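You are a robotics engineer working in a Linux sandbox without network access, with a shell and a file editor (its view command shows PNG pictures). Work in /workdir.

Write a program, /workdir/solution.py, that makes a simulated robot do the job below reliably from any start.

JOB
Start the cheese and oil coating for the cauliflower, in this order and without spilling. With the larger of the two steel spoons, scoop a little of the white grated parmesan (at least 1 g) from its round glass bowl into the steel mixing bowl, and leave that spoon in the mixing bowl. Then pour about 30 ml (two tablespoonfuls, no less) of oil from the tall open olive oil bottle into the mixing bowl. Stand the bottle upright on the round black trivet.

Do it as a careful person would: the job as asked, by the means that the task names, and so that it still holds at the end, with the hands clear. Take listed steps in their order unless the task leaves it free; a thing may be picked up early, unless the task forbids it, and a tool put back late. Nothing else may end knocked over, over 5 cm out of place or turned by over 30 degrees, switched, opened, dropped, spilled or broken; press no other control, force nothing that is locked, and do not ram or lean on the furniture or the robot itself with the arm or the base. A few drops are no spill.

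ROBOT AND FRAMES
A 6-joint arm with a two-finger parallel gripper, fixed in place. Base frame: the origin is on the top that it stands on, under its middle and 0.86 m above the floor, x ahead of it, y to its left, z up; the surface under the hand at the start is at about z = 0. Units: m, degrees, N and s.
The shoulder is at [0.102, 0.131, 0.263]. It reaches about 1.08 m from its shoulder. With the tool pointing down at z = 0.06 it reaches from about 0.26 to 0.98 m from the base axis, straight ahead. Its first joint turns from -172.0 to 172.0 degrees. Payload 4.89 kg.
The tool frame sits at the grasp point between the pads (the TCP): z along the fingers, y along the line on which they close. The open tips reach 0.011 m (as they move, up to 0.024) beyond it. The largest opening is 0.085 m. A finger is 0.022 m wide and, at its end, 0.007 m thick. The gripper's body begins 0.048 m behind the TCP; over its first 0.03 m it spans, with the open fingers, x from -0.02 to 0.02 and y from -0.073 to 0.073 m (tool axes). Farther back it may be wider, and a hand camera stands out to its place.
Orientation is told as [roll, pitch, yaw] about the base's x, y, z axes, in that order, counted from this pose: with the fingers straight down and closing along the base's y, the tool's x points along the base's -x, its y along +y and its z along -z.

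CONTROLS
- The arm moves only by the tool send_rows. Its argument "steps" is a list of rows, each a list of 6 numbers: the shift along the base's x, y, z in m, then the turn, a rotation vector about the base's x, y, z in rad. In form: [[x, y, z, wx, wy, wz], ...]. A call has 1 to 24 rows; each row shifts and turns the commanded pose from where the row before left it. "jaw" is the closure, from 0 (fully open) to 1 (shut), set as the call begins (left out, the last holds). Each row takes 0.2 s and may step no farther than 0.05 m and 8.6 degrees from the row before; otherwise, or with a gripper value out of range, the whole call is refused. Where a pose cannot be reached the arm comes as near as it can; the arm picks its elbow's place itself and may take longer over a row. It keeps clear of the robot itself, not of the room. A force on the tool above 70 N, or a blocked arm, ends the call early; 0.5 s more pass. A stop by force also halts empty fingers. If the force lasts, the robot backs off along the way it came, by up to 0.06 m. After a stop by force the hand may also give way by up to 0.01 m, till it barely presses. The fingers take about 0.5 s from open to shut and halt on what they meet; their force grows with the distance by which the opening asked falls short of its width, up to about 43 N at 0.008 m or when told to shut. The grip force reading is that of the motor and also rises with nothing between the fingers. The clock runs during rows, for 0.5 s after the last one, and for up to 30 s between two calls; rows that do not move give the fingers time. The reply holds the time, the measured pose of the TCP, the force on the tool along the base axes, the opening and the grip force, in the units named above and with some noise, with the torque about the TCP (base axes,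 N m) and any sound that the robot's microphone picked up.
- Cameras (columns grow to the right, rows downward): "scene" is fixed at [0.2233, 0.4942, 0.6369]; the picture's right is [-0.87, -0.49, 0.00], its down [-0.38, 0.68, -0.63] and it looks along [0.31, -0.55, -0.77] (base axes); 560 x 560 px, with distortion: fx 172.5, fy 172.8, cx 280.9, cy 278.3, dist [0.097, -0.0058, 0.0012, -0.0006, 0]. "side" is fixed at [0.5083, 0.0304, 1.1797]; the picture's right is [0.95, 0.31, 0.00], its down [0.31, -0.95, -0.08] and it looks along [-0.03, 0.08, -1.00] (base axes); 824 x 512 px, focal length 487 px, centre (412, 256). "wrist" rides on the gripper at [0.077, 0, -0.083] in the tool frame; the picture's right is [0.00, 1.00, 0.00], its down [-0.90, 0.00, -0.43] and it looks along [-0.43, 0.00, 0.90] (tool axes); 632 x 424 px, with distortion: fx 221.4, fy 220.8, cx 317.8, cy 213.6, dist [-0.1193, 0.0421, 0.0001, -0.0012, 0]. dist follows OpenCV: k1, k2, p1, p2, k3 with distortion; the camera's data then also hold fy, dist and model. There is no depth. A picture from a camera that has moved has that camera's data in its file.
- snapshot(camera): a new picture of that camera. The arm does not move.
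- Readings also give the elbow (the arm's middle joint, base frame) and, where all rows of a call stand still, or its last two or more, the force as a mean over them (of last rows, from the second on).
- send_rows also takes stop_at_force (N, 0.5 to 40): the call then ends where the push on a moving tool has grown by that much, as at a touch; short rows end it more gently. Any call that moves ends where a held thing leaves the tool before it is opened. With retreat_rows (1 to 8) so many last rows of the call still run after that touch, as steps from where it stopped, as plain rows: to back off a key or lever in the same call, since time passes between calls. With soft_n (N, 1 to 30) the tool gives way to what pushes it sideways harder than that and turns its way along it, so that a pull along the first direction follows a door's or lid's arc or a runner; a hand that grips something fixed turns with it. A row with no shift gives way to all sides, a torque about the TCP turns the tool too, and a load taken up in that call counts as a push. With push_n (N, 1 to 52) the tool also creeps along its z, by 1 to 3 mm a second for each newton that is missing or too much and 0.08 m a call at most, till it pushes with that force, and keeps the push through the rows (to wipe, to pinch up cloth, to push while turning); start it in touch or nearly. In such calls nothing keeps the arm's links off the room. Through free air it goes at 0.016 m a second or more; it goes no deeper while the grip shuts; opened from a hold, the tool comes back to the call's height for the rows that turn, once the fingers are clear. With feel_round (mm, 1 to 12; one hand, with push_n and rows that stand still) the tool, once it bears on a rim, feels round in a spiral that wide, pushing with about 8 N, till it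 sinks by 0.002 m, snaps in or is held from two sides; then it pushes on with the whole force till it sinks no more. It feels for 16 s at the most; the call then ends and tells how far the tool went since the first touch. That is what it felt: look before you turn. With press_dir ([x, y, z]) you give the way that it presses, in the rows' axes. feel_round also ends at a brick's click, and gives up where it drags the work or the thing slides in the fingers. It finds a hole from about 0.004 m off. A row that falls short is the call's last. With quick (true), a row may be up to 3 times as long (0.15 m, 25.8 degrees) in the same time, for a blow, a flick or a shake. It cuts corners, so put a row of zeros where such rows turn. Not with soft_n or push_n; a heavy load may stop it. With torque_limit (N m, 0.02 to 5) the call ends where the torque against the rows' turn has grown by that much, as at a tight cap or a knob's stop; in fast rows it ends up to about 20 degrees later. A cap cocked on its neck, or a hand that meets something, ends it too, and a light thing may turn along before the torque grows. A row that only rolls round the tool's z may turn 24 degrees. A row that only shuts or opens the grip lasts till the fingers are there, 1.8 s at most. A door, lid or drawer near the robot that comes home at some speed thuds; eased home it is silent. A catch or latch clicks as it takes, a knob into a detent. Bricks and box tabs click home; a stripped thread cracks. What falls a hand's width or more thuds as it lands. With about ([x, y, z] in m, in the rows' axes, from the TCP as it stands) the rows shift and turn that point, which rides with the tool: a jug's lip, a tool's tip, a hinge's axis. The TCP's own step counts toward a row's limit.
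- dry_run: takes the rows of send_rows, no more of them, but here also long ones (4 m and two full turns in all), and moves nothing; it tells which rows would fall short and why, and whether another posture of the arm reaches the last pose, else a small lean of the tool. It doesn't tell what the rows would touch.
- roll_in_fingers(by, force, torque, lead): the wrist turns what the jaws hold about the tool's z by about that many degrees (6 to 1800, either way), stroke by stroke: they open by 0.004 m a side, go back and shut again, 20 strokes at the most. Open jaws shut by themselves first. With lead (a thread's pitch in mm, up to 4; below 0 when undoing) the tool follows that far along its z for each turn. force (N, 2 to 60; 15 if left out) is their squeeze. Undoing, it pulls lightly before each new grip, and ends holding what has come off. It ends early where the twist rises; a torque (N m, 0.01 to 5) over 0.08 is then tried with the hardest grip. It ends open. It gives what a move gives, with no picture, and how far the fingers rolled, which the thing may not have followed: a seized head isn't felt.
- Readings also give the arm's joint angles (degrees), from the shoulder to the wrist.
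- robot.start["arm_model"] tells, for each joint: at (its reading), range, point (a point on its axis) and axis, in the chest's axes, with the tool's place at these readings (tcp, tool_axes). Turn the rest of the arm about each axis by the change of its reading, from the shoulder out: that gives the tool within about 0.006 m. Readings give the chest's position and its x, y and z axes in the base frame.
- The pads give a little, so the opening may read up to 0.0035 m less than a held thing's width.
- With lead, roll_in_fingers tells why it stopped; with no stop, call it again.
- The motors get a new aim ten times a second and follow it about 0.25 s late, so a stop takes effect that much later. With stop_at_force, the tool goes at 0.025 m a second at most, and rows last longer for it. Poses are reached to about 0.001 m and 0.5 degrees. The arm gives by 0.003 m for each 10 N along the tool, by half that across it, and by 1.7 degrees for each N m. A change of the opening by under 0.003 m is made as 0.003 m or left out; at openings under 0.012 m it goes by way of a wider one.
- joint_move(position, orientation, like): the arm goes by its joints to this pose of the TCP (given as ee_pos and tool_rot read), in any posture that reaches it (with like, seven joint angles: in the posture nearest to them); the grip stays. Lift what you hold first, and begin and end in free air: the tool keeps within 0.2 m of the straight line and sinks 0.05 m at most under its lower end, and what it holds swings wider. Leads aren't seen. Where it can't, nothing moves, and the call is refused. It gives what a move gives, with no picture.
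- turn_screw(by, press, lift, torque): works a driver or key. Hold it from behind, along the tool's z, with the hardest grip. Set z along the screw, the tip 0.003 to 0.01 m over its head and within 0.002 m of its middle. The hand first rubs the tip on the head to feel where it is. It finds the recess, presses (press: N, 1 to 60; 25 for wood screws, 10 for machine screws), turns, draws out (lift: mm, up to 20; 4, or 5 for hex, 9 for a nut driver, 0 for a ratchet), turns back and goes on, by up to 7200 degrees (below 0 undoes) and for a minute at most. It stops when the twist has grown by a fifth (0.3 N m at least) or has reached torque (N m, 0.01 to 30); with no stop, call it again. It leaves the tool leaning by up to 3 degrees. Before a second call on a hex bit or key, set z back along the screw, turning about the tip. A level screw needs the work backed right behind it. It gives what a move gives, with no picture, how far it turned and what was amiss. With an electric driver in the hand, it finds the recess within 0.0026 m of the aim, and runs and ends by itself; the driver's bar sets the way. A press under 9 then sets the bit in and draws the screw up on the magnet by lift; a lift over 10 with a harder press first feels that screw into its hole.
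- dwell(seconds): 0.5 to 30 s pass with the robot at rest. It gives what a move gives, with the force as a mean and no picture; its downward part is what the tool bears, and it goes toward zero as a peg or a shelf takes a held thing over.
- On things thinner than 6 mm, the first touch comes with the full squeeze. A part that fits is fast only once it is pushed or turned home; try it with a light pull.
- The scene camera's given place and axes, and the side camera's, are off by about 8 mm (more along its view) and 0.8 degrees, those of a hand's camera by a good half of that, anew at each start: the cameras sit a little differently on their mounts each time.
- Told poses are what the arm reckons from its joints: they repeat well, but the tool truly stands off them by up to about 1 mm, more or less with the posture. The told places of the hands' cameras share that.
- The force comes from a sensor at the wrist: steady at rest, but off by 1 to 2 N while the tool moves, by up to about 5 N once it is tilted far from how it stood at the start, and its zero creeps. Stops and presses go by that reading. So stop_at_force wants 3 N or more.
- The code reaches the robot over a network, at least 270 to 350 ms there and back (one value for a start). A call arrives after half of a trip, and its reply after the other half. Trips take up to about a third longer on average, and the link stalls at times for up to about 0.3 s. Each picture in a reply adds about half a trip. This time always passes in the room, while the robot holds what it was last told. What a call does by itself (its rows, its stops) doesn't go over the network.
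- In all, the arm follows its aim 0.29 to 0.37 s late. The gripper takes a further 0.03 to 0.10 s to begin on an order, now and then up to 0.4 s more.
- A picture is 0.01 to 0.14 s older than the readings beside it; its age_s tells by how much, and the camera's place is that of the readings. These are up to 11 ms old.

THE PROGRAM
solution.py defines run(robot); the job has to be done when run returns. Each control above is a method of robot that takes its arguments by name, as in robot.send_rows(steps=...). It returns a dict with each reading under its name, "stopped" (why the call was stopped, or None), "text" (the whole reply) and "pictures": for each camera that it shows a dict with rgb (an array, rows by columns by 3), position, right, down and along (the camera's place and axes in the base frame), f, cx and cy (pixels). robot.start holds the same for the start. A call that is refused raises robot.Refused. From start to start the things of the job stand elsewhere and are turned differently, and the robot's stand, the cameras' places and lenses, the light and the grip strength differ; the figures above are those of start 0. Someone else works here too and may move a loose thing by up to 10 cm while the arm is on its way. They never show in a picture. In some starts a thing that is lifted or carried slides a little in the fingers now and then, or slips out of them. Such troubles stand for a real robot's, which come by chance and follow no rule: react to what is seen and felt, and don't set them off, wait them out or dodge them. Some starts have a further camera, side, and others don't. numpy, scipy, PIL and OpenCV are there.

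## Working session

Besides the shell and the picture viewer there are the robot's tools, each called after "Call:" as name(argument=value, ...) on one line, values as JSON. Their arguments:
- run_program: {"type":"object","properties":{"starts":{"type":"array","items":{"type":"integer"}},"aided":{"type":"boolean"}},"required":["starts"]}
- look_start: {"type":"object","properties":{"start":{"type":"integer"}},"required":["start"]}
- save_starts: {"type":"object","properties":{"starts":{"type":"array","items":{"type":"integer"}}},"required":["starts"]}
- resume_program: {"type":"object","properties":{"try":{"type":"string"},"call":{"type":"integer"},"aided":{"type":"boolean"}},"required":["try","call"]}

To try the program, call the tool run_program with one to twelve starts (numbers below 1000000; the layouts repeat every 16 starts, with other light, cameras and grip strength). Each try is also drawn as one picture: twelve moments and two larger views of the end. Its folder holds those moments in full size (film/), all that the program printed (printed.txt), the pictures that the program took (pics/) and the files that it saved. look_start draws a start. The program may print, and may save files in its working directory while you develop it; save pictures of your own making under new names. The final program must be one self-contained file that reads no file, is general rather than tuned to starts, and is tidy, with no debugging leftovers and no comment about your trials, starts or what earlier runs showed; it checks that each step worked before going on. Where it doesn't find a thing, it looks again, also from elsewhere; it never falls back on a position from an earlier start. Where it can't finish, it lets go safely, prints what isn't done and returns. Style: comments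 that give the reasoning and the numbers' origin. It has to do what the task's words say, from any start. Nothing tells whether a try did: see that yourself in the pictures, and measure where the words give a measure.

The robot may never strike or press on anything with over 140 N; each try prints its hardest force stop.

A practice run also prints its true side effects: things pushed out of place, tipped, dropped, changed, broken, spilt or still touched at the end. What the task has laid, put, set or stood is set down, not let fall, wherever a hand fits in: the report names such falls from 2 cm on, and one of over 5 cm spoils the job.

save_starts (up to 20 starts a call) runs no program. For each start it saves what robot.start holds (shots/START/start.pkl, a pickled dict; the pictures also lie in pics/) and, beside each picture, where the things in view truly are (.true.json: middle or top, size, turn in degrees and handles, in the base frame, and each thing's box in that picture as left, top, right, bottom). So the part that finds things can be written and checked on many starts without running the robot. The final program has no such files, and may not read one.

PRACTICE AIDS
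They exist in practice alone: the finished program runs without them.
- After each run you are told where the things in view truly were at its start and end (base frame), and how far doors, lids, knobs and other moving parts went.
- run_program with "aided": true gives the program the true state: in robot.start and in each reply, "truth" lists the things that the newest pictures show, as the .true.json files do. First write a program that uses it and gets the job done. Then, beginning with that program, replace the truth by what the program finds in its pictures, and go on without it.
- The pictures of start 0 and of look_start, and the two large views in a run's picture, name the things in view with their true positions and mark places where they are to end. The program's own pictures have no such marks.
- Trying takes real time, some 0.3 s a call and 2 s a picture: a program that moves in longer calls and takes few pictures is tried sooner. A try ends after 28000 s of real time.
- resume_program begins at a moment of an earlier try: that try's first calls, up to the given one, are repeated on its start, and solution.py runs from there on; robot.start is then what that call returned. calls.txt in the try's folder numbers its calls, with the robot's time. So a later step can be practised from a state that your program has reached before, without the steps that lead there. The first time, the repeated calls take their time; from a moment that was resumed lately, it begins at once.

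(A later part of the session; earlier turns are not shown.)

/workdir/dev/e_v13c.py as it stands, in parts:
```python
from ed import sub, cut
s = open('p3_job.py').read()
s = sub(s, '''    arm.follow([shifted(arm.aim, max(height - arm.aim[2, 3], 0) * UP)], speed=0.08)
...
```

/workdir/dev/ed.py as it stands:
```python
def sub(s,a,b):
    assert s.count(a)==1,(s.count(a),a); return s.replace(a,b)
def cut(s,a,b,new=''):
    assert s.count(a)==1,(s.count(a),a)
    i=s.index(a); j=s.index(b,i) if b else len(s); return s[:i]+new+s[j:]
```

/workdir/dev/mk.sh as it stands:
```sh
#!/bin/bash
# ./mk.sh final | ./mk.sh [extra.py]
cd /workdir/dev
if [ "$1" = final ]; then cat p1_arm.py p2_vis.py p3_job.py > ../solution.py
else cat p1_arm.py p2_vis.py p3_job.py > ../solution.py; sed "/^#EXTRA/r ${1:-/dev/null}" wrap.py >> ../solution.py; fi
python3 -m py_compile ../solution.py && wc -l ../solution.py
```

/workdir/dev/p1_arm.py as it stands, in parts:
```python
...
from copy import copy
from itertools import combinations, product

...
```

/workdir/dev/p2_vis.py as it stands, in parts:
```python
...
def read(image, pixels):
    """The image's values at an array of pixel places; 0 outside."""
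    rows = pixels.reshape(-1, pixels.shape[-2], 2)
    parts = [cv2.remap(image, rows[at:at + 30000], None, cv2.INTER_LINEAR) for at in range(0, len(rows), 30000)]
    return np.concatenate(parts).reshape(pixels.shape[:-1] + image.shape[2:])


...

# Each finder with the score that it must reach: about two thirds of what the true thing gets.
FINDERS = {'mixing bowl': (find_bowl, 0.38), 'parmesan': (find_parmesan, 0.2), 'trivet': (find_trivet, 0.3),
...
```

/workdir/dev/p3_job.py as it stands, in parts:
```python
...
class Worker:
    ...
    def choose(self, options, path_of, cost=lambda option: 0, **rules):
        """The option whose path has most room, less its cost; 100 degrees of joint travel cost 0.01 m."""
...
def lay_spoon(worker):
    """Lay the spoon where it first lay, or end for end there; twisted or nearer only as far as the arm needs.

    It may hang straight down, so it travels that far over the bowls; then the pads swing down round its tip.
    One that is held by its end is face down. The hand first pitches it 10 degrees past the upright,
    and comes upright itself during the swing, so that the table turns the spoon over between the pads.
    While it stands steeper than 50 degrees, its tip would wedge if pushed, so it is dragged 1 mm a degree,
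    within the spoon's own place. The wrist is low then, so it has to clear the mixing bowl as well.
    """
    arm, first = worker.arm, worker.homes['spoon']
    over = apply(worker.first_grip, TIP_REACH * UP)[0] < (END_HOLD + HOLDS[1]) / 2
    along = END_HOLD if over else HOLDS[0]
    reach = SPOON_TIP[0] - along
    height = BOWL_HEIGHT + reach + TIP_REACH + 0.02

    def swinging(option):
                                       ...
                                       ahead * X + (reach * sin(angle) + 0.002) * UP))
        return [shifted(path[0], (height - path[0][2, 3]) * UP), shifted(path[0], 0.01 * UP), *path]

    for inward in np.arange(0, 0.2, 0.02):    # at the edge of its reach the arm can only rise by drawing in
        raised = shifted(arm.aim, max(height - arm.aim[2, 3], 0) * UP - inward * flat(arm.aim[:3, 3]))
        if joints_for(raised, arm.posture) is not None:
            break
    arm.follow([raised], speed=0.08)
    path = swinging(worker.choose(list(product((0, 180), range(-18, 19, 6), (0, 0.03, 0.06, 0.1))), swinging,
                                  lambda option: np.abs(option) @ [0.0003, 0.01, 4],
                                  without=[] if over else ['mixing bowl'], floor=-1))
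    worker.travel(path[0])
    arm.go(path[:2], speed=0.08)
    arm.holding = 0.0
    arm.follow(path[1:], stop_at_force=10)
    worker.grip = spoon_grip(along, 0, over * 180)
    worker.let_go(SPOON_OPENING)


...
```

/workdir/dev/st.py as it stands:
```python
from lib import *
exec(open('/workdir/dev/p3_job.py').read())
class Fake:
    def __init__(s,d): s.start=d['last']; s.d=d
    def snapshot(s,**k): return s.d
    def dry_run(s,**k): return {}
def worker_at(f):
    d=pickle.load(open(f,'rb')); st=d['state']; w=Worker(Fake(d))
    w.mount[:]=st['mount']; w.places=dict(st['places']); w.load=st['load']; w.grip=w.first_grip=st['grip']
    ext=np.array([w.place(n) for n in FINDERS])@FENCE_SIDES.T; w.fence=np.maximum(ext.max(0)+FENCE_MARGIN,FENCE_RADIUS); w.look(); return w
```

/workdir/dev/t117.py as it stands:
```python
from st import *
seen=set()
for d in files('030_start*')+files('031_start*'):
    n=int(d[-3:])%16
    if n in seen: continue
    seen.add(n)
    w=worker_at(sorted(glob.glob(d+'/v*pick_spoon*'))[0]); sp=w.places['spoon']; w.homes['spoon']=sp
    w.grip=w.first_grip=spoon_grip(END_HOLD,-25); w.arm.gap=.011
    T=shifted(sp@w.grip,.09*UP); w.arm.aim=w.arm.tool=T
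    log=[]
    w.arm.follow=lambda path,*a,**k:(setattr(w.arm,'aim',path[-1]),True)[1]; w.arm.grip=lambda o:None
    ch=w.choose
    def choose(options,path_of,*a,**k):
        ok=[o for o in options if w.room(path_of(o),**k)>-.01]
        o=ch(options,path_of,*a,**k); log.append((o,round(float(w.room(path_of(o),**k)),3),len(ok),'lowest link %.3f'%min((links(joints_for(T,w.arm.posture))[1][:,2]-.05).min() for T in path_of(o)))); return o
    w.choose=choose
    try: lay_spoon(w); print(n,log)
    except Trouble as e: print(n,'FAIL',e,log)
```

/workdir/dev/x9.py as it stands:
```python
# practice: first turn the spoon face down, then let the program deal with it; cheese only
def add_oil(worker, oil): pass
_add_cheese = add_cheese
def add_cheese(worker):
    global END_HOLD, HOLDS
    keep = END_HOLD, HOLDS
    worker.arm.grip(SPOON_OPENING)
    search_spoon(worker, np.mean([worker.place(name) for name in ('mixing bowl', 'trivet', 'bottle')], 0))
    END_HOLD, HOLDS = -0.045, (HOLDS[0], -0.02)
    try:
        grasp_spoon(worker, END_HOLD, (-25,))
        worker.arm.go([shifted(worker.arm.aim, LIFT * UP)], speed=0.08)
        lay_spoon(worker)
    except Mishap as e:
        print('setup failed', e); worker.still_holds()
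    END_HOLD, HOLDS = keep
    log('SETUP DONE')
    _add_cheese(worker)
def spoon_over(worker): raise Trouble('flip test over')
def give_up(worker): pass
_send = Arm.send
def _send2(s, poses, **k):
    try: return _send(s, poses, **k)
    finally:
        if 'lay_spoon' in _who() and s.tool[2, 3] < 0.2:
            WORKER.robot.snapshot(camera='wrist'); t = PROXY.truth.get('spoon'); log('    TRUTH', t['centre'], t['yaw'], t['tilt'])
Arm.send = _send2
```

```bash
cd /workdir/dev; sed -i 's/^from itertools import combinations, product/from itertools import combinations, islice, product/' p1_arm.py
sed -i 's/^# Each finder with the score that it must reach: about two thirds of what the true thing gets./# Each finder with the score that it must reach: about 70 % of what the true thing gets./' p2_vis.py
sed -i 's/END_HOLD, HOLDS = -0.045, (HOLDS\[0\], -0.02)/END_HOLD, HOLDS = -0.032, (HOLDS[0], 0.0)/' x9.py; ./mk.sh x9.py
```

```text
1978 ../solution.py
```

Call:
run_program(starts=[394,395,397,399,400,404], aided=true)

```text
start 394: the program ran to its end; ended at 157 s after 78 calls; force stops 0; side effects: spoon is still touched; picture: runs/036_start394/film.png
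truly, at the start (base frame, m): spoon middle [0.451, -0.52, 0.009], turned 20.0 degrees; parmesan bowl middle [0.377, 0.103, 0.022], turned -45.0 degrees; small mixing bowl middle [0.216, -0.286, 0.039], turned 167.0 degrees; olive oil bottle middle [0.637, -0.677, 0.144], turned 61.0 degrees; trivet middle [0.601, -0.332, 0.009], turned -45.0 degrees
truly, at the end (base frame, m): spoon middle [0.65, -0.446, 0.097], turned -147.0 degrees; parmesan bowl middle [0.377, 0.103, 0.022], turned -45.0 degrees; small mixing bowl middle [0.216, -0.286, 0.039], turned 167.0 degrees; olive oil bottle middle [0.637, -0.677, 0.144], turned 61.0 degrees; trivet middle [0.532, -0.371, 0.009], turned -46.0 degrees; teaspoon middle [0.675, -0.498, 0.007], turned -41.0 degrees; whisk middle [0.845, -0.519, 0.023], turned 47.0 degrees; lid middle [0.573, -0.643, 0.01], turned -45.0 degrees; garlic dish middle [0.645, -0.184, 0.012], turned -47.0 degrees; pastry brush middle [0.888, -0.576, 0.006], turned 43.0 degrees; seasoning dish middle [0.424, -0.238, 0.012], turned -46.0 degrees; wooden spoon middle [0.937, -0.625, 0.008], turned 46.0 degrees; glass oil cup middle [0.551, -0.086, 0.022], turned -45.0 degrees; baking dish middle [1.054, -0.325, 0.028], turned -42.0 degrees; potted succulent middle [0.929, -0.083, 0.071], turned -45.0 degrees; pepper dish middle [0.344, -0.149, 0.012], turned -45.0 degrees
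truly, parts that move: dial turns from 0 (shut) to 355 (open) degrees: 0 at the start, 0 to 0 on the way, 0 at the end
setup failed the held thing has slipped
Stopped: flip test over. Not done: cheese into the bowl, spoon left in the bowl, oil into the bowl, bottle on the trivet.

start 395: the program ran to its end; ended at 122 s after 57 calls; force stops 0; side effects: spoon is still touched; picture: runs/036_start395/film.png
truly, at the start (base frame, m): spoon middle [0.639, -0.529, 0.009], turned -123.0 degrees; parmesan bowl middle [0.66, -0.038, 0.022], turned -45.0 degrees; small mixing bowl middle [0.51, -0.398, 0.039], turned 73.0 degrees; olive oil bottle middle [0.727, -0.789, 0.144], turned -28.0 degrees; trivet middle [0.884, -0.474, 0.009], turned -45.0 degrees; salt dish middle [0.552, -0.212, 0.012], turned -46.0 degrees; pepper dish middle [0.627, -0.29, 0.012], turned -45.0 degrees
truly, at the end (base frame, m): spoon middle [0.596, -0.585, 0.097], turned -122.0 degrees; parmesan bowl middle [0.66, -0.038, 0.022], turned -45.0 degrees; small mixing bowl middle [0.51, -0.398, 0.039], turned 73.0 degrees; olive oil bottle middle [0.727, -0.789, 0.144], turned -28.0 degrees; trivet middle [0.884, -0.474, 0.009], turned -45.0 degrees; seasoning dish middle [0.707, -0.38, 0.012], turned -46.0 degrees; pepper dish middle [0.627, -0.29, 0.012], turned -45.0 degrees; lid middle [0.856, -0.785, 0.01], turned -45.0 degrees; salt dish middle [0.552, -0.212, 0.012], turned -46.0 degrees; teaspoon middle [0.958, -0.64, 0.007], turned -41.0 degrees; garlic dish middle [0.928, -0.326, 0.012], turned -48.0 degrees; glass oil cup middle [0.834, -0.228, 0.022], turned -45.0 degrees
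setup failed the fingers shut to 0 mm, which is not the spoon
Stopped: flip test over. Not done: cheese into the bowl, spoon left in the bowl, oil into the bowl, bottle on the trivet.

start 397: the program ran to its end; ended at 158 s after 70 calls; force stops 0; side effects: spoon is still touched; picture: runs/036_start397/film.png
truly, at the start (base frame, m): spoon middle [0.356, -0.52, 0.009], turned -136.0 degrees; parmesan bowl middle [0.386, 0.109, 0.022], turned -42.0 degrees; small mixing bowl middle [0.208, -0.311, 0.039], turned 166.0 degrees; olive oil bottle middle [0.751, -0.423, 0.144], turned -43.0 degrees; trivet middle [0.521, -0.364, 0.009], turned 49.0 degrees
truly, at the end (base frame, m): spoon middle [0.343, -0.531, 0.096], turned -139.0 degrees; parmesan bowl middle [0.386, 0.109, 0.022], turned -42.0 degrees; small mixing bowl middle [0.208, -0.311, 0.039], turned 166.0 degrees; olive oil bottle middle [0.751, -0.423, 0.144], turned -43.0 degrees; trivet middle [0.521, -0.364, 0.009], turned 49.0 degrees; lid middle [0.573, -0.643, 0.01], turned -45.0 degrees; seasoning dish middle [0.424, -0.238, 0.012], turned -46.0 degrees; teaspoon middle [0.675, -0.499, 0.007], turned -41.0 degrees; pepper dish middle [0.344, -0.149, 0.012], turned -45.0 degrees
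truly, parts that move: dial turns from 0 (shut) to 355 (open) degrees: 0 at the start, 0 to 0 on the way, 0 at the end
Stopped: flip test over. Not done: cheese into the bowl, spoon left in the bowl, oil into the bowl, bottle on the trivet.

start 399: the program ran to its end; ended at 221 s after 97 calls; force stops 0; side effects: spoon is still touched; picture: runs/036_start399/film.png
truly, at the start (base frame, m): spoon middle [0.603, 0.026, 0.009], turned 27.0 degrees; parmesan bowl middle [0.193, 0.34, 0.022], turned 0.0 degrees; small mixing bowl middle [0.386, -0.054, 0.039], turned -1.0 degrees; olive oil bottle middle [0.863, 0.039, 0.144], turned 17.0 degrees; trivet middle [0.66, 0.19, 0.009], turned 0.0 degrees; seasoning dish middle [0.468, 0.132, 0.012], turned -1.0 degrees; pepper dish middle [0.348, 0.138, 0.012], turned 0.0 degrees
truly, at the end (base frame, m): spoon middle [0.621, 0.035, 0.097], turned -152.0 degrees; parmesan bowl middle [0.193, 0.34, 0.022], turned 0.0 degrees; small mixing bowl middle [0.386, -0.054, 0.039], turned -1.0 degrees; olive oil bottle middle [0.863, 0.039, 0.144], turned 17.0 degrees; trivet middle [0.66, 0.19, 0.009], turned 0.0 degrees; seasoning dish middle [0.468, 0.132, 0.012], turned -1.0 degrees; teaspoon middle [0.83, 0.125, 0.007], turned 4.0 degrees; lid middle [0.86, -0.05, 0.01], turned 0.0 degrees; garlic dish middle [0.587, 0.326, 0.012], turned -3.0 degrees; pepper dish middle [0.348, 0.138, 0.012], turned 0.0 degrees; glass oil cup middle [0.451, 0.328, 0.022], turned 0.0 degrees; whisk middle [0.965, 0.23, 0.023], turned 92.0 degrees; salt dish middle [0.24, 0.14, 0.012], turned -1.0 degrees; butter pat middle [0.335, 0.332, 0.016]; butter bowl middle [0.319, 0.33, 0.021], turned 0.0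 degrees; butter pat middle [0.307, 0.319, 0.011]
Trying again: the spoon is face down
Stopped: flip test over. Not done: cheese into the bowl, spoon left in the bowl, oil into the bowl, bottle on the trivet.

start 400: the program crashed; ended at 86 s after 38 calls; force stops 0; side effects: none; picture: runs/036_start400/film.png
truly, at the start (base frame, m): spoon middle [0.63, -0.067, 0.009], turned -167.0 degrees; parmesan bowl middle [0.193, 0.34, 0.022], turned 0.0 degrees; small mixing bowl middle [0.411, -0.087, 0.039], turned -88.0 degrees; olive oil bottle middle [0.868, -0.128, 0.144], turned -15.0 degrees; trivet middle [0.65, 0.171, 0.009], turned -89.0 degrees; seasoning dish middle [0.468, 0.132, 0.012], turned -1.0 degrees; pepper dish middle [0.348, 0.138, 0.012], turned 0.0 degrees
truly, at the end (base frame, m): spoon middle [0.692, -0.047, 0.009], turned -164.0 degrees; parmesan bowl middle [0.193, 0.34, 0.022], turned 0.0 degrees; small mixing bowl middle [0.411, -0.087, 0.039], turned -88.0 degrees; olive oil bottle middle [0.868, -0.128, 0.144], turned -15.0 degrees; trivet middle [0.65, 0.171, 0.009], turned -89.0 degrees; lid middle [0.86, -0.05, 0.01], turned 0.0 degrees; teaspoon middle [0.83, 0.125, 0.007], turned 4.0 degrees; seasoning dish middle [0.468, 0.132, 0.012], turned -1.0 degrees; pepper dish middle [0.348, 0.138, 0.012], turned 0.0 degrees; garlic dish middle [0.587, 0.326, 0.012], turned -3.0 degrees; whisk middle [0.965, 0.23, 0.023], turned 92.0 degrees
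Traceback (most recent call last):
  File "solution.py", line 1976, in run
    try: _run(PROXY)
         ~~~~^^^^^^^
  File "solution.py", line 1855, in run
    add_cheese(worker)
    ~~~~~~~~~~^^^^^^^^
  File "solution.py", line 1957, in add_cheese
    lay_spoon(worker)
    ~~~~~~~~~^^^^^^^^
  File "solution.py", line 1359, in lay_spoon
    arm, first = worker.arm, worker.homes['spoon']
                             ~~~~~~~~~~~~^^^^^^^^^
KeyError: 'spoon'

start 404: the program ran to its end; ended at 143 s after 67 calls; force stops 0; side effects: spoon is still touched; picture: runs/036_start404/film.png
truly, at the start (base frame, m): spoon middle [0.585, -0.069, 0.009], turned 131.0 degrees; parmesan bowl middle [0.193, 0.34, 0.022], turned 0.0 degrees; small mixing bowl middle [0.368, -0.121, 0.039], turned 150.0 degrees; olive oil bottle middle [0.847, 0.051, 0.144], turned -124.0 degrees; trivet middle [0.66, 0.19, 0.009], turned 0.0 degrees; glass oil cup middle [0.451, 0.328, 0.022], turned 0.0 degrees; seasoning dish middle [0.468, 0.132, 0.012], turned -1.0 degrees; pepper dish middle [0.348, 0.138, 0.012], turned 0.0 degrees; butter pat middle [0.335, 0.332, 0.016]; butter bowl middle [0.319, 0.33, 0.021], turned 0.0 degrees; butter pat middle [0.311, 0.354, 0.022]; butter pat middle [0.307, 0.319, 0.011]; salt dish middle [0.24, 0.14, 0.012], turned -1.0 degrees; garlic dish middle [0.587, 0.326, 0.012], turned -3.0 degrees
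truly, at the end (base frame, m): spoon middle [0.574, -0.049, 0.097], turned -66.0 degrees; parmesan bowl middle [0.193, 0.34, 0.022], turned 0.0 degrees; small mixing bowl middle [0.365, -0.136, 0.039], turned 168.0 degrees; olive oil bottle middle [0.847, 0.051, 0.144], turned -124.0 degrees; trivet middle [0.66, 0.19, 0.009], turned 0.0 degrees; seasoning dish middle [0.468, 0.132, 0.012], turned -1.0 degrees; pepper dish middle [0.348, 0.138, 0.012], turned 0.0 degrees; lid middle [0.86, -0.05, 0.01], turned 0.0 degrees; teaspoon middle [0.83, 0.125, 0.007], turned 4.0 degrees; garlic dish middle [0.587, 0.326, 0.012], turned -3.0 degrees; salt dish middle [0.24, 0.14, 0.012], turned -1.0 degrees; glass oil cup middle [0.451, 0.328, 0.022], turned 0.0 degrees
Stopped: flip test over. Not done: cheese into the bowl, spoon left in the bowl, oil into the bowl, bottle on the trivet.
```

```bash
cd /workdir/runs; grep -h "find bottle" 036_*/log.txt | cut -c1-80; for s in 404 399 397; do echo == $s; grep -v "DRY\|lying_spoons\|snap\|heap_on" 036_start$s/log.txt | sed -n '/spoon_in_space/,$p' | grep -v "^#.*gap=0.024" | sed 's/real=[0-9]* //; s/_send2 //' | cut -c1-150 | head -44; done; for s in 395 400; do echo == $s;  grep -v "DRY\|lying_spoons\|snap\|heap_on" 036_start$s/log.txt | sed -n '/spoon_in_space/,$p' | head -7 | cut -c1-170; done
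```

```text
    find bottle 0.93 [ 0.636 -0.678  0.   ] err=[-1 -1  0] yaw -28/61.0 pitch,ro
    find bottle 1.11 [ 0.729 -0.789  0.   ] err=[2 0 0] yaw 63/-28.0 pitch,roll 
    find bottle 0.92 [ 0.754 -0.426  0.   ] err=[ 3 -3  0] yaw 40/-43.0 pitch,ro
    find bottle 0.98 [0.865 0.04  0.   ] err=[2 1 0] yaw 23/17.0 pitch,roll 0,0/
    find bottle 1.12 [ 0.868 -0.129  0.   ] err=[ 0 -1  0] yaw -14/-15.0 pitch,r
    find bottle 0.95 [0.845 0.05  0.   ] err=[-2 -1  0] yaw -33/-124.0 pitch,rol
== 404
    spoon_in_space 0.31 [ 0.586 -0.07   0.   ] err=[ 1 -1  0] yaw 130/131.0 pitch,roll 0,0/0 cpu 1.8
    choose (0, -25) room 0.028
#34 send_7 t=73.2 p=[0.6116, -0.1012, 0.1164] q=[-28, 34, 0, 92, 100, 79, 18] F=[-0.2, -0.9, -0.3] gap=0.0235  
    fit_spoon 0.37 [ 0.584 -0.068  0.   ] err=[-1  1  0] yaw 131/131.0 pitch,roll 0,0/0 cpu 0.1
#36 send_21 t=79.0 p=[0.6099, -0.0985, 0.028] q=[-28, 42, 0, 95, 110, 80, 18] F=[-0.5, -0.9, 0.8] gap=0.0235  
#37 send_2 t=80.7 p=[0.61, -0.0986, 0.0282] q=[-28, 42, 0, 95, 110, 80, 18] F=[-0.48, -1.18, 1.09] gap=0.0103  
#38 send_8 t=83.3 p=[0.6098, -0.0986, 0.1164] q=[-28, 34, 0, 93, 100, 80, 18] F=[-0.9, -1.0, -0.8] gap=0.0103  
#39 send_11 t=86.5 p=[0.6098, -0.0986, 0.2495] q=[-28, 25, 0, 84, 83, 80, 18] F=[-0.3, -0.7, -0.7] gap=0.0103  
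    choose (180, -6, 0) room -0.008
#42 send_13 t=91.2 p=[0.7011, -0.1472, 0.2773] q=[-18, 20, 0, 98, 136, 106, 18] F=[0.0, 1.6, -0.6] gap=0.0103  
#43 send_13 t=94.8 p=[0.6174, -0.1167, 0.2492] q=[-8, 35, 0, 126, 225, 133, 19] F=[1.8, 2.7, 0.9] gap=0.0099  
   !!MOVED small mixing bowl [0.368, -0.121, 0.039] [0.366, -0.123, 0.04]
#44 send_9 t=97.6 p=[0.6179, -0.1171, 0.1517] q=[-8, 50, 0, 123, 237, 133, 19] F=[1.9, 2.9, 0.2] gap=0.0099  
    TRUTH [0.634, -0.14, 0.12] -55.0 102
   !!MOVED small mixing bowl [0.366, -0.123, 0.04] [0.365, -0.136, 0.039]
#46 send_14 t=104.3 p=[0.5552, -0.0272, 0.0906] q=[-6, 30, 0, 135, 190, 115, 43] F=[1.1, 1.2, 0.0] gap=0.0 stopped in row 8: the held thing left the t
    TRUTH [0.585, -0.079, 0.068] -63.0 61
SETUP DONE
    spoon_in_space 0.34 [ 0.571 -0.05   0.001] err=[-3 -2  1] yaw -66/-67.0 pitch,roll 0,-15/14 cpu 1.8
    choose (0, 0) room 0.142
    fit_spoon 0.52 [ 0.572 -0.051  0.001] err=[-2 -2  0] yaw -67/-67.0 pitch,roll -0,-15/14 cpu 0.1
#65 send_2 t=139.7 p=[0.5724, -0.0359, 0.0295] q=[-14, 34, 0, 115, 141, 100, -126] F=[-0.15, 0.58, 0.13] gap=0.0088  
#66 send_8 t=142.3 p=[0.5723, -0.0358, 0.1178] q=[-14, 23, 0, 113, 129, 100, -126] F=[0.2, 0.8, -1.6] gap=0.0088  
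    held_spoon 0.52 [ 0.571 -0.051  0.089] err=[-1 -2  1] yaw -66/-66.0 pitch,roll 2,-12/12 cpu 0.4
    GRAMS 0.00 off 3.7 mm 1.9 deg
PRINT Stopped: flip test over. Not done: cheese into the bowl, spoon left in the bowl, oil into the bowl, bottle on the trivet.
mount [-4.0599  2.9209 -5.5245]
== 399
    spoon_in_space 0.33 [0.603 0.024 0.   ] err=[ 0 -2  0] yaw 28/27.0 pitch,roll 0,0/0 cpu 1.8
    choose (0, -25) room 0.116
    fit_spoon 0.43 [0.603 0.025 0.   ] err=[ 0 -1  0] yaw 27/27.0 pitch,roll 0,0/0 cpu 0.1
#37 send_2 t=84.4 p=[0.5666, 0.0064, 0.028] q=[-26, 37, 0, 138, 194, 67, 130] F=[0.41, -0.31, 0.48] gap=0.0104  
#38 send_8 t=87.0 p=[0.5665, 0.0066, 0.1164] q=[-26, 20, 0, 138, 177, 67, 130] F=[0.6, 0.0, 0.2] gap=0.0104  
#39 send_11 t=90.3 p=[0.566, 0.0064, 0.2498] q=[-26, -1, 0, 132, 149, 67, 130] F=[0.6, -0.3, -0.9] gap=0.0104  
    choose (180, 0, 0) room 0.007
#42 send_19 t=96.2 p=[0.5485, -0.0023, 0.2495] q=[-2, 42, 0, 70, 44, 117, 169] F=[-2.0, -0.1, -1.7] gap=0.0104  
#43 send_9 t=99.0 p=[0.5485, -0.0024, 0.1527] q=[-2, 49, 0, 74, 55, 117, 169] F=[-1.8, -0.1, -1.9] gap=0.0104  
    TRUTH [0.525, -0.014, 0.115] -153.0 100
#45 send_14 t=104.3 p=[0.6136, 0.031, 0.1265] q=[0, 57, 0, 59, 53, 114, 168] F=[-1.7, 0.0, -1.9] gap=0.0104 stopped in row 5: the force on the tool ch
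    TRUTH [0.581, 0.015, 0.092] -154.0 116
SETUP DONE
    spoon_in_space 0.32 [0.611 0.027 0.019] err=[1 1 0] yaw -153/-154.0 pitch,roll 2,180/177 cpu 1.9
    choose (0, -25) room 0.016
    fit_spoon 0.37 [0.61  0.026 0.019] err=[-1  0  0] yaw -154/-154.0 pitch,roll 2,180/177 cpu 0.1
#65 send_2 t=145.7 p=[0.6826, 0.0617, 0.0271] q=[-1, 51, 0, 78, 103, 103, -24] F=[-0.71, 0.52, 0.13] gap=0.0124  
#66 send_8 t=148.3 p=[0.6826, 0.0616, 0.1154] q=[-1, 44, 0, 76, 94, 102, -24] F=[-0.7, 0.4, -1.1] gap=0.0124  
PRINT Trying again: the spoon is face down
#67 send_5 t=150.5 p=[0.6826, 0.0616, 0.1152] q=[-1, 44, 0, 76, 94, 102, -24] F=[-0.6, 0.29, -1.08] gap=0.0124  
#68 send_13 t=154.1 p=[0.6826, 0.0617, 0.2863] q=[-1, 35, 0, 64, 73, 102, -24] F=[-0.8, -0.1, -1.1] gap=0.0124  
    choose (180, 0, 0) room 0.003
#71 send_15 t=159.2 p=[0.6131, 0.0316, 0.2723] q=[-2, 39, 0, 64, 56, 110, 70] F=[-1.3, 0.2, -1.4] gap=0.0124  
#72 send_15 t=163.2 p=[0.5596, 0.0025, 0.286] q=[-2, 42, 0, 64, 38, 117, 169] F=[-2.0, 0.3, -1.9] gap=0.0124  
#73 send_9 t=166.1 p=[0.5597, 0.0021, 0.184] q=[-2, 48, 0, 70, 50, 117, 169] F=[-2.2, 0.0, -2.3] gap=0.0124  
    TRUTH [0.532, -0.012, 0.109] -153.0 78
#75 send_15 t=177.6 p=[0.6862, 0.0672, 0.0281] q=[-6, 40, 0, 104, 148, 88, 146] F=[-0.4, 0.2, 1.2] gap=0.0124  
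    TRUTH [0.62, 0.033, 0.018] -153.0 10
    spoon_in_space 0.34 [0.62  0.034 0.   ] err=[-2  1  0] yaw -153/-153.0 pitch,roll 0,0/0 cpu 2.0
    choose (0, 0) room 0.126
    fit_spoon 0.30 [0.621 0.036 0.   ] err=[-1  3  0] yaw -152/-153.0 pitch,roll 0,0/0 cpu 0.1
#95 send_2 t=217.6 p=[0.6326, 0.0418, 0.0254] q=[-8, 37, 0, 109, 143, 92, -35] F=[0.11, 0.12, 0.75] gap=0.0088  
#96 send_8 t=220.3 p=[0.6323, 0.0417, 0.1135] q=[-8, 27, 0, 107, 132, 92, -35] F=[-0.3, 0.5, -0.4] gap=0.0088  
    held_spoon 0.54 [0.619 0.037 0.088] err=[-2  2  0] yaw -152/-152.0 pitch,roll 1,-0/3 cpu 0.4
    GRAMS 0.42 off 2.2 mm 1.1 deg
PRINT Stopped: flip test over. Not done: cheese into the bowl, spoon left in the bowl, oil into the bowl, bottle on the trivet.
mount [ 7.2278  1.4455 -7.3755]
== 397
    spoon_in_space 0.39 [ 0.357 -0.521  0.   ] err=[ 1 -1  0] yaw -136/-136.0 pitch,roll 0,0/0 cpu 2.1
    choose (0, -25) room 0.108
#36 send_6 t=81.1 p=[0.3873, -0.4929, 0.116] q=[-58, 31, 0, 109, 148, 118, -103] F=[0.6, 0.2, 2.0] gap=0.0239  
    fit_spoon 0.40 [ 0.357 -0.519  0.   ] err=[1 1 0] yaw -135/-136.0 pitch,roll 0,0/0 cpu 0.1
#38 send_21 t=87.0 p=[0.3856, -0.4902, 0.028] q=[-58, 42, 0, 110, 160, 118, -105] F=[0.2, 0.1, 2.2] gap=0.0239  
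#39 send_2 t=88.6 p=[0.3856, -0.4902, 0.0281] q=[-58, 42, 0, 110, 160, 118, -105] F=[0.24, 0.25, 2.46] gap=0.0104  
#40 send_8 t=91.3 p=[0.3856, -0.4899, 0.1165] q=[-58, 31, 0, 110, 149, 118, -105] F=[0.7, 0.3, 1.4] gap=0.0104  
#41 send_11 t=94.5 p=[0.3856, -0.4897, 0.2491] q=[-58, 18, 0, 105, 130, 118, -105] F=[0.2, 0.1, 1.2] gap=0.0104  
    choose (0, 6, 0) room 0.033
#44 send_17 t=99.9 p=[0.3203, -0.5, 0.2928] q=[-58, 16, 0, 117, 159, 136, -29] F=[1.0, 0.4, 3.2] gap=0.0104  
#45 send_17 t=104.3 p=[0.3184, -0.5661, 0.2486] q=[-57, 38, 0, 109, 191, 153, 44] F=[0.1, 0.6, 4.4] gap=0.0104  
#46 send_9 t=107.1 p=[0.3181, -0.5659, 0.1519] q=[-57, 51, 0, 107, 201, 153, 44] F=[0.6, 0.2, 5.3] gap=0.0104  
    TRUTH [0.3, -0.585, 0.114] -133.0 100
#48 send_14 t=114.7 p=[0.3911, -0.4764, 0.0709] q=[-60, 34, 0, 113, 156, 110, 67] F=[0.4, 0.7, 1.2] gap=0.0 stopped in row 10: the held thing left the
    TRUTH [0.33, -0.537, 0.052] -135.0 34
#50 send_2 t=116.9 p=[0.391, -0.4763, 0.071] q=[-60, 34, 0, 113, 156, 110, 67] F=[0.2, 0.39, 1.47] gap=0.0239  
SETUP DONE
#51 send_2 t=118.3 p=[0.391, -0.4763, 0.071] q=[-60, 34, 0, 113, 156, 110, 67] F=[0.14, 0.38, 1.44] gap=0.0239  
#52 send_8 t=120.9 p=[0.3909, -0.4761, 0.1599] q=[-60, 24, 0, 111, 143, 110, 67] F=[0.3, 0.2, 1.3] gap=0.0239  
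#54 send_9 t=124.3 p=[0.3173, -0.5246, 0.2201] q=[-83, 18, 0, 103, 118, 75, 76] F=[-0.8, 1.0, -2.1] gap=0.0239  
#57 send_16 t=132.9 p=[0.382, -0.5304, 0.1848] q=[-71, 25, 0, 98, 123, 90, -11] F=[-0.7, 0.2, -0.1] gap=0.0239  
#58 send_16 t=137.1 p=[0.462, -0.526, 0.1599] q=[-58, 32, 0, 93, 128, 104, -99] F=[0.5, 0.2, 0.8] gap=0.0239  
#61 send_7 t=140.8 p=[0.2932, -0.3905, 0.1597] q=[-70, 8, 0, 132, 151, 101, -131] F=[0.3, -0.4, 0.7] gap=0.0239  
    spoon_in_space 0.37 [ 0.344 -0.531  0.   ] err=[ 1 -1  0] yaw -138/-138.0 pitch,roll 0,0/4 cpu 1.9
    choose (0, 0) room 0.050
#65 send_6 t=146.4 p=[0.354, -0.5218, 0.1142] q=[-72, 29, 0, 106, 137, 93, -114] F=[-0.2, 0.3, 0.2] gap=0.0239  
    fit_spoon 0.46 [ 0.344 -0.531  0.   ] err=[ 1 -1  0] yaw -138/-138.0 pitch,roll 0,0/4 cpu 0.1
#67 send_20 t=152.2 p=[0.3551, -0.5224, 0.027] q=[-71, 38, 0, 108, 148, 93, -113] F=[-0.4, 0.4, 0.2] gap=0.0239  
#68 send_2 t=154.2 p=[0.3551, -0.5223, 0.0271] q=[-71, 38, 0, 108, 148, 93, -113] F=[-0.4, 0.31, 0.38] gap=0.0088  
#69 send_8 t=156.9 p=[0.355, -0.5218, 0.1145] q=[-71, 29, 0, 106, 137, 93, -113] F=[-0.1, 0.4, -1.0] gap=0.0088  
    held_spoon 0.58 [ 0.343 -0.531  0.087] err=[0 0 0] yaw -138/-139.0 pitch,roll 1,0/3 cpu 0.4
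    GRAMS 0.00 off 2.3 mm 1.1 deg
PRINT Stopped: flip test over. Not done: cheese into the bowl, spoon left in the bowl, oil into the bowl, bottle on the trivet.
mount [ 3.9942 -0.4669  3.6842]
== 395
    spoon_in_space 0.38 [ 0.639 -0.528  0.   ] err=[0 1 0] yaw -123/-123.0 pitch,roll 0,0/0 cpu 1.9
    choose (0, -25) room 0.219
#34 _send2 send_12 t=76.9 real=160 p=[0.6621, -0.4926, 0.1153] q=[-40, 51, 0, 71, 126, 118, -98] F=[-1.1, -0.7, -0.8] gap=0.0243  
    fit_spoon 0.47 [ 0.639 -0.529  0.   ] err=[0 0 0] yaw -122/-123.0 pitch,roll 0,0/0 cpu 0.1
#36 _send2 send_20 t=82.7 real=172 p=[0.661, -0.4939, 0.0269] q=[-40, 58, 0, 72, 135, 118, -99] F=[-0.8, -0.7, -0.7] gap=0.0243  
#37 _send2 send_2 t=84.4 real=175 p=[0.661, -0.4938, 0.0268] q=[-40, 58, 0, 72, 135, 118, -99] F=[-1.16, -0.68, -0.77] gap=0.0  
PRINT setup failed the fingers shut to 0 mm, which is not the spoon
== 400
    spoon_in_space 0.33 [ 0.63  -0.068  0.   ] err=[ 0 -1  0] yaw -167/-167.0 pitch,roll 0,0/0 cpu 1.8
    choose (0, -25) room 0.033
#34 _send2 send_10 t=74.9 real=151 p=[0.6702, -0.0584, 0.1156] q=[-13, 42, 0, 78, 95, 102, -23] F=[-0.2, 0.9, 1.4] gap=0.024  
    fit_spoon 0.36 [ 0.629 -0.067  0.   ] err=[-1  0  0] yaw -166/-167.0 pitch,roll 0,0/0 cpu 0.1
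#36 _send2 send_20 t=80.5 real=162 p=[0.6695, -0.0569, 0.032] q=[-13, 49, 0, 80, 103, 102, -23] F=[-0.8, 1.0, 1.6] gap=0.024 stopped in row 20: the force on the tool chan
#37 _send2 send_8 t=83.1 real=168 p=[0.669, -0.0563, 0.1163] q=[-13, 42, 0, 79, 95, 102, -24] F=[-0.4, 1.1, 1.1] gap=0.024  
#38 _send2 send_8 t=85.8 real=172 p=[0.6688, -0.0562, 0.2049] q=[-13, 36, 0, 74, 85, 102, -24] F=[-0.4, 0.9, 1.1] gap=0.024  
```

```bash
cd /workdir/dev; PYTHONPATH=. python3 - <<'E'
from ed import *
s=open('p3_job.py').read()
s=sub(s,"""    path = swinging(worker.choose(list(product((0, 180), range(-18, 19, 6), (0, 0.03, 0.06, 0.1))), swinging,
                                  lambda option: np.abs(option) @ [0.0003, 0.01, 4],
                                  without=[] if over else ['mixing bowl'], floor=-1))
""","""    costs, without = ([0, 0.001, 0.6], []) if over else ([0.0003, 0.01, 4], ['mixing bowl'])
    path = swinging(worker.choose(list(product((0, 180), range(-18, 19, 6), (0, 0.03, 0.06, 0.1))), swinging,
                                  lambda option: np.abs(option) @ costs, without=without, floor=-1))
""")
s=sub(s,"The wrist is low then, so it has to clear the mixing bowl as well.","The wrist is low then, so room counts for more, also from the mixing bowl.")
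open('p3_job.py','w').write(s)
E
python3 t117.py; cp p3_job.py p3_job_v14.py; cp p2_vis.py p2_vis_v14.py; cp p1_arm.py p1_arm_v14.py
```

```text
2 [((0, 0, 0), 0.019, 28, 'lowest link 0.075')]
3 [((180, -6, 0), 0.046, 16, 'lowest link 0.095')]
4 [((180, 0, 0), 0.033, 15, 'lowest link 0.074')]
5 [((0, 6, 0), 0.081, 13, 'lowest link 0.095')]
6 [((180, 0, 0), 0.038, 33, 'lowest link 0.095')]
7 [((0, 0, 0), 0.049, 28, 'lowest link 0.081')]
8 [((0, 0, 0), 0.042, 11, 'lowest link 0.095')]
9 [((0, 0, 0), 0.012, 9, 'lowest link 0.067')]
10 [((180, 18, 0), 0.04, 35, 'lowest link 0.095')]
11 [((180, 0, 0), 0.064, 24, 'lowest link 0.095')]
12 [((0, -6, 0), 0.038, 24, 'lowest link 0.071')]
13 [((0, 6, 0), 0.037, 19, 'lowest link 0.095')]
14 [((180, -6, 0), 0.016, 13, 'lowest link 0.066')]
15 [((180, 18, 0), 0.025, 11, 'lowest link 0.095')]
0 [((180, 18, 0), -0.003, 7, 'lowest link 0.095')]
1 [((0, -18, 0), -0.003, 1, 'lowest link 0.066')]
```

```bash
cd /workdir/dev; sed -n '/^# -* the oil/,$p' p3_job.py
```

```text
# ---------------------------------------------------------------- the oil

# The pads take the bottle at its middle of mass, so that it does not twist in them; they can bear
# it 20 mm off. With the fingers dipped, the wrist clears the mixing bowl.
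GRIP_HEIGHT, SLIDE = 0.12, 0.02
BODY_GAP = 0.055, 0.066                       # the opening round its 60 mm, with the give of the pads
FOOT_HEIGHT = 0.135                           # while pouring: the lower knuckle then clears the clutter
EARLIEST_ONSET = 82                           # the tilt at which oil that reaches the shoulder begins to run
# The oil lies flat, and can be gauged, up to 7 degrees short of where it begins to run.
GAUGED_AT = np.array([-10, -9, -8])
WANTED, LEAST = 37.0, 34.0                    # ml: 30, and a margin of twice the gauge's error of up to 2 ml


def search_bottle(worker):
    """Views from the left, the right and the middle give the bottle's place and how it is turned."""
    for attempt in range(3):
        views, radial = [], azimuth_of(worker.place('bottle') - SHOULDER)
        for aside in (40, -40, 0):
            for share, distance in product((1, 0.75, 0.5, 0.25), (0.43 + 0.05 * attempt, 0.5 + 0.05 * attempt)):
                axes = fingers_level(radial + share * aside, 50 - CAMERA_LEAN)
                sight = cos(50) * heading(radial + share * aside) - sin(50) * UP
                T = pose(worker.place('bottle') + 0.1 * UP - distance * sight - axes @ CAMERA, axes)
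                if worker.room([T]) > 0.025 and worker.route(T):
                    worker.travel(T)
                    views.append(worker.look())
                    break
        bottle, score = find_bottle(views, worker.place('bottle'), SEARCH + 0.06 * attempt) if views else (None, 0)
        if score > FINDERS['bottle'][1]:
            on_trivet = np.linalg.norm(bottle[:3, 3] - worker.place('trivet')) < TRIVET_RADIUS
            worker.places['bottle'] = shifted(bottle, on_trivet * TRIVET_HEIGHT * UP)
            return
    raise Trouble('no upright bottle was found')


def measure_bottle(worker):
    """Measure how the bottle sits in the pads. Tells whether they are seen and felt to hold its body."""
    worker.look()
    view = worker.view_of_load(softness=1.2)
    bottle, score = held_bottle(view, view.tool @ inverse(worker.first_grip))
    worker.grip = inverse(bottle) @ view.tool
    return score > STANDS and worker.arm.gap > BODY_GAP[0]


def check_bottle(worker):
    if not measure_bottle(worker) or abs(worker.grip[2, 3] - GRIP_HEIGHT) > SLIDE:
        raise Mishap('the bottle has slid in the fingers')


def bottle_grip(short=0.0, dip=10):
    """The held bottle's x axis is taken along the fingers, as its four faces are alike in shape."""
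    return pose(GRIP_HEIGHT * UP - short * X, fingers_level(0, dip))


def approach(worker, option):
    """The tool's way to the bottle from 0.15 m off, a pose that turns it to face the hand, and the way up."""
    face, askew, short, dip = option
    grasp, turned = (worker.places['bottle'] @ standing(np.zeros(3), face + by) @ bottle_grip(short, dip)
                     for by in (askew, 2 * askew))
    back = -flat(grasp[:3, 2])
    return [shifted(grasp, 0.11 * UP + 0.15 * back), *line(shifted(grasp, 0.03 * UP + 0.085 * back), grasp, 4), turned,
            shifted(grasp, 0.02 * UP), shifted(grasp, 0.11 * UP + 0.03 * back)]


def plan_grip(worker):
    """Which face the hand comes to, how far askew, how far short of the axis it stops, and its dip.

    The last three help at the edge of the arm's reach.
    """
    options = [(face, askew, short, dip) for face in (0, 90, 180, 270) for askew in range(-28, 29, 7)
               for short, dip in ((0, 10), (0.012, 10), (0.012, 0))]
    return worker.choose(options, lambda option: approach(worker, option),
                         lambda option: abs(option[1]) / 700 + option[2] - option[3] / 500, without=['bottle'])


def take_bottle(worker):
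    arm, option = worker.arm, plan_grip(worker)
    for stage in (0, 1):                      # it may be moved meanwhile, so the hand looks twice as it nears
        worker.travel(approach(worker, option)[stage])
        bottle, score = fit_bottle([worker.look()], worker.places['bottle'], [0.002, 0.002, 0, 1, 0, 0])
        if score < STANDS:
            raise Mishap('the bottle is no longer where it stood')
        worker.places['bottle'] = bottle
    _, *path, turned, raised, lifted = approach(worker, option)
    arm.go(path, speed=0.06)
    if option[1]:                             # friction would keep it askew in the pads, so it is turned where it stands
        arm.grip(0)
        arm.go([turned], spin=15)
        arm.grip(FULL_OPENING)
        arm.go(path[-1:], spin=15)
    worker.take('bottle', bottle_grip(*option[2:]), *BODY_GAP)
    arm.go([raised], speed=0.03)
    check_bottle(worker)
    arm.go([lifted], speed=0.08)
    check_bottle(worker)


def holding_bottle(worker, foot, azimuth, roll=0.0):
    """The tool's pose with the bottle's foot there, the fingers along the azimuth, rolled about them."""
    return pose(foot, turn(UP, azimuth) @ turn(X, roll)) @ worker.grip


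def tilting(worker, way, tilts):
    """Tool poses that roll the bottle about its foot's height, the mouth staying over the bowl.

    The stream carries on a little, so the mouth stays 10 mm short of the middle.
    """
    azimuth, side, higher = way
    return [holding_bottle(worker, worker.place('mixing bowl') + (FOOT_HEIGHT + higher) * UP
                           + (BOTTLE_HEIGHT + 0.01) * sin(tilt) * heading(azimuth + 90 * side), azimuth, side * tilt)
            for tilt in tilts]


def plan_pour(worker):
    """The way to tilt: the fingers' azimuth, the side, and how much higher it must be to clear the spoon."""
    radial = azimuth_of(worker.place('mixing bowl') - SHOULDER)
    ways = [(radial + by, side, higher) for by in range(-80, 81, 8) for side in (-1, 1) for higher in (0, 0.04)]
    return worker.choose(ways, lambda way: tilting(worker, way, range(0, 91, 10)),
                         lambda way: 1.5e-4 * abs(way[0] - radial) + 0.7 * way[2], floor=0)


def space_for_oil(worker):
    """Balls round all that taking the bottle and pouring will sweep, planned ahead on a copy of the worker."""
    ahead = copy(worker)
    ahead.arm, ahead.load = copy(worker.arm), None
    ahead.arm.posture, ahead.arm.gap = FLIPPED, FULL_OPENING
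    ahead.route = lambda goal, onward: True   # the way there depends on where the arm will then be
    ahead.places = {name: T for name, T in worker.places.items() if name != 'spoon'}
    balls = [np.zeros((1, 4))]
    with suppress(NoRoom):                    # closer looks may still show a way
        balls.append(ahead.swept(approach(ahead, plan_grip(ahead))))
    ahead.load, ahead.grip = 'bottle', bottle_grip()
    with suppress(NoRoom):
        balls.append(ahead.swept(tilting(ahead, plan_pour(ahead), range(0, 91, 10))))
    return np.vstack(balls)


def come_to_pour(worker):
    """Carry the bottle over the mixing bowl, and return the way to tilt it."""
    before = worker.place('mixing bowl')
    worker.locate('mixing bowl', tilting(worker, plan_pour(worker), [0])[0])
    if np.linalg.norm(worker.place('mixing bowl') - before) > 0.015:      # then the spoon has moved with it
        worker.places['spoon'] = leaning_spoon([worker.view], 'mixing bowl', worker.place('mixing bowl'))[0]
    way = plan_pour(worker)
    worker.travel(tilting(worker, way, [0])[0])
    return way


class Gauge:
    """Reads the oil in the tilted bottle at one pose of the tool, so that all readings err alike."""

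    def __init__(self, worker, oil, stand):
        self.worker, self.oil, self.stand = worker, oil, stand
        self.prints = self.surface = self.to_tool = None

    def read(self):
        """The ml in the bottle, or NaN if the oil's line does not show."""
        worker = self.worker
        worker.arm.go([self.stand], spin=10)
        worker.look()
        view = worker.view_of_load()
        if self.prints is None:
            self.prints, self.to_tool = contour_prints(view, worker.held()[None]), inverse(view.told) @ view.tool
        tool = view.told @ self.to_tool       # the hand settles by some tenths of a millimetre after its reading
        bottle = track_bottle(view, tool @ inverse(worker.grip), worker.grip[:3, 3], self.prints)[0]
        worker.grip = inverse(bottle) @ tool
        surface, score = oil_surface(view, bottle, self.surface)
        if score < OIL_SHOWS:
            return np.nan
        self.surface = surface
        return self.oil.volume(bottle[2, :3], surface)


def middle_of(readings):
    """The median of the readings that came to something."""
    if np.isnan(readings).all():
        raise Mishap("the oil's surface does not show")
    return np.nanmedian(readings)


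def steady(gauges, earlier=0.0):
    """Readings that agree within 7 ml, or have fallen alike from earlier ones. They differ while the oil sways."""
    for _ in range(3):
        readings = np.array([gauge.read() for gauge in gauges])
        if np.ptp(readings - earlier) < 7:
            break
    return readings


def pour_portion(worker, way, oil, volume, portion):
    """One call times the flow exactly. Returns its seconds: 0.1 for each ml, and 0.8 while tilting in and out."""
    still = round(portion / 2)
    seconds = 0.2 * still + 0.8
    top = oil.tilt_for(volume - oil.clinging - oil.head_for(portion, seconds))
    short = [7.5, 5, 2.5, 0.8, 0] + [0] * still + [0.8, 2.5, 5, 8.5, 12, 14]
    oil.before = volume
    if not worker.arm.send(tilting(worker, way, top - np.array(short))):
        raise Trouble('the arm did not follow the pour')
    worker.arm.rest(3.0)                      # for the oil to calm down
    return seconds


def first_readings(worker, way, oil):
    """Gauges at three tilts that suit the fill, and their readings. The tilts are found from below."""
    onset = EARLIEST_ONSET
    worker.arm.go(tilting(worker, way, np.linspace(0, onset + GAUGED_AT[0], 10)), speed=0.15, spin=25)
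    check_bottle(worker)
    for _ in range(3):
        gauges = [Gauge(worker, oil, stand) for stand in tilting(worker, way, onset + GAUGED_AT)]
        readings, assumed = steady(gauges), onset
        if np.isnan(readings).all():          # the line of a low fill still lies behind the label
            onset += 2
        else:
            onset = oil.tilt_for(middle_of(readings) - oil.clinging)
        if abs(onset - assumed) < 1:
            break
    return gauges, readings


def pour_portions(worker, way, oil):
    """Pour in shrinking portions, for each may come out a third off, and gauge after each."""
    gauges, first = first_readings(worker, way, oil)
    volume = middle_of(first)
    oil.book(volume)                          # a mishap may have kept the last portion from being gauged
    for _ in range(ATTEMPTS):
        if oil.poured >= LEAST or not worker.still_there('mixing bowl'):
            return
        if abs(worker.grip[2, 3] - GRIP_HEIGHT) > SLIDE:
            raise Mishap('the bottle has slid in the fingers')
        portion = np.clip(0.75 * (WANTED - oil.poured), 4, 20)
        seconds = pour_portion(worker, way, oil, volume, portion)
        volume = middle_of(first) + middle_of(steady(gauges, first) - first)
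        oil.mend(oil.book(volume), portion, seconds)


def pour(worker, oil):
    arm = worker.arm
    for _ in range(3):
        way = come_to_pour(worker)
        try:
            pour_portions(worker, way, oil)
        finally:                              # whatever happened, the bottle comes upright
            holding, arm.holding = arm.holding, 0.0
            arm.follow(tilting(worker, way, np.linspace(tilt_of(worker.held()), 0, 10)), speed=0.15, spin=25)
            arm.holding = holding
        if oil.poured >= LEAST:
            return
    raise Trouble(f'only {oil.poured:.0f} ml of oil ran out')


def set_down(worker, bottle, doubt=0.0):
    """Lower the bottle to that pose till it bears, then open and draw back. Tells whether anything bore it.

    It may slide at any time, and may hang lower than reckoned by the doubt, so the hand feels its way.
    """
    arm, down = worker.arm, bottle @ worker.grip
    worker.travel(shifted(down, (0.08 + doubt) * UP))
    if arm.follow([shifted(down, -0.008 * UP)], speed=0.012, stop_at_force=5):
        arm.go([shifted(down, 0.08 * UP)], speed=0.08)
        return False
    worker.let_go(FULL_OPENING)
    worker.places['bottle'] = bottle
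    back_off(worker)
    return True


def put_back(worker):
    """Stand the bottle where it first stood. If its 7 N are off the hand and its foot bears, it stays there."""
    arm = worker.arm
    if arm.borne < worker.unladen + 3.5 and not arm.follow([shifted(arm.aim, -0.01 * UP)], speed=0.012, stop_at_force=5):
        worker.let_go(FULL_OPENING)
        return back_off(worker)
    doubt = 0 if measure_bottle(worker) else BOTTLE_HEIGHT - worker.grip[2, 3]
    arm.go([shifted(arm.aim, doubt * UP)], speed=0.08)
    if not set_down(worker, worker.homes['bottle'], doubt):
        raise Mishap('the bottle does not meet the table')


def back_off(worker):
    """Draw the open fingers away from the bottle."""
    arm = worker.arm
    arm.go([shifted(arm.aim, 0.03 * UP - 0.085 * flat(arm.aim[:3, 2]))], speed=0.06)


def set_on_trivet(worker):
    def on_trivet(azimuth):
        return pose(worker.place('trivet') + TRIVET_HEIGHT * UP, turn(UP, azimuth))

    def descent(azimuth):
        down = on_trivet(azimuth) @ worker.grip
        return line(shifted(down, 0.08 * UP), down) + [shifted(down, 0.03 * UP - 0.085 * heading(azimuth))]

    def plan():
        radial = azimuth_of(worker.place('trivet') - SHOULDER)
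        return worker.choose(radial + np.arange(-50, 51, 10), descent, lambda azimuth: 1e-4 * abs(azimuth - radial), floor=-1)

    for _ in range(3):
        worker.locate('trivet', descent(plan())[0])
        check_bottle(worker)
        if set_down(worker, on_trivet(plan())):
            break
    else:
        raise Trouble('the bottle does not meet the trivet')
    stands = fit_bottle([worker.look()], worker.places['bottle'], [0.002, 0.002, 0.002, 1, 0, 0])[1] > STANDS
    aim = worker.arm.aim
    worker.locate('trivet', aim, [fingers_level(azimuth_of(aim[:3, 2]), dip) for dip in (10, 25, 40)])
    if not stands or np.linalg.norm(worker.place('bottle') - worker.place('trivet')) > TRIVET_RADIUS - 0.045:
        raise Mishap('the bottle does not stand wholly on the trivet')


def add_oil(worker, oil):
    arm = worker.arm
    arm.grip(FULL_OPENING)
    radial = azimuth_of(worker.place('bottle') - SHOULDER)
    worker.travel(pose(0.55 * heading(radial) + 0.45 * UP, fingers_down(radial)))
    arm.change_posture(pose(0.62 * heading(radial) + 0.47 * UP, fingers_level(radial, 20)), FLIPPED)
    for _ in range(ATTEMPTS):
        try:
            if worker.load:                   # it has slid, and is to be taken anew
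                put_back(worker)
            search_bottle(worker)
            take_bottle(worker)
            if oil.poured < LEAST:
                pour(worker, oil)
            worker.done('oil into the bowl')
            set_on_trivet(worker)
            return worker.done('bottle on the trivet')
        except Mishap as mishap:
            print('Trying again:', mishap)
            if not worker.still_holds():
                arm.grip(FULL_OPENING)
                back_off(worker)
    raise Trouble('the bottle keeps getting away')


def give_up(worker):
    """Put what is held back where it was taken from, or else straight down, and lift the hand clear."""
    arm = worker.arm
    if not worker.still_holds():
        return
    with suppress(Trouble):
        (lay_spoon if worker.load == 'spoon' else put_back)(worker)
    if worker.load:
        arm.holding = 0.0
        arm.follow([shifted(arm.aim, -arm.aim[2, 3] * UP)], speed=0.012, stop_at_force=4)
        worker.let_go(min(arm.gap + 0.024, FULL_OPENING))
    arm.go([shifted(arm.aim, 0.02 * UP - 0.06 * arm.aim[:3, 2])], speed=0.06)


def run(robot):
    worker, oil = Worker(robot), Oil()
    try:
        worker.survey()
        add_cheese(worker)
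        add_oil(worker, oil)
        print(f'Done, with about {worker.cheese:.1f} g of cheese and {oil.poured:.0f} ml of oil as the camera gauges them.')
    except (Trouble, robot.Refused) as trouble:
        print(f"Stopped: {trouble}. Not done: {', '.join(worker.todo)}.")
        try:
            give_up(worker)
        except (Trouble, robot.Refused) as trouble:
            print(f'The hand could not be cleared: {trouble}.')
```

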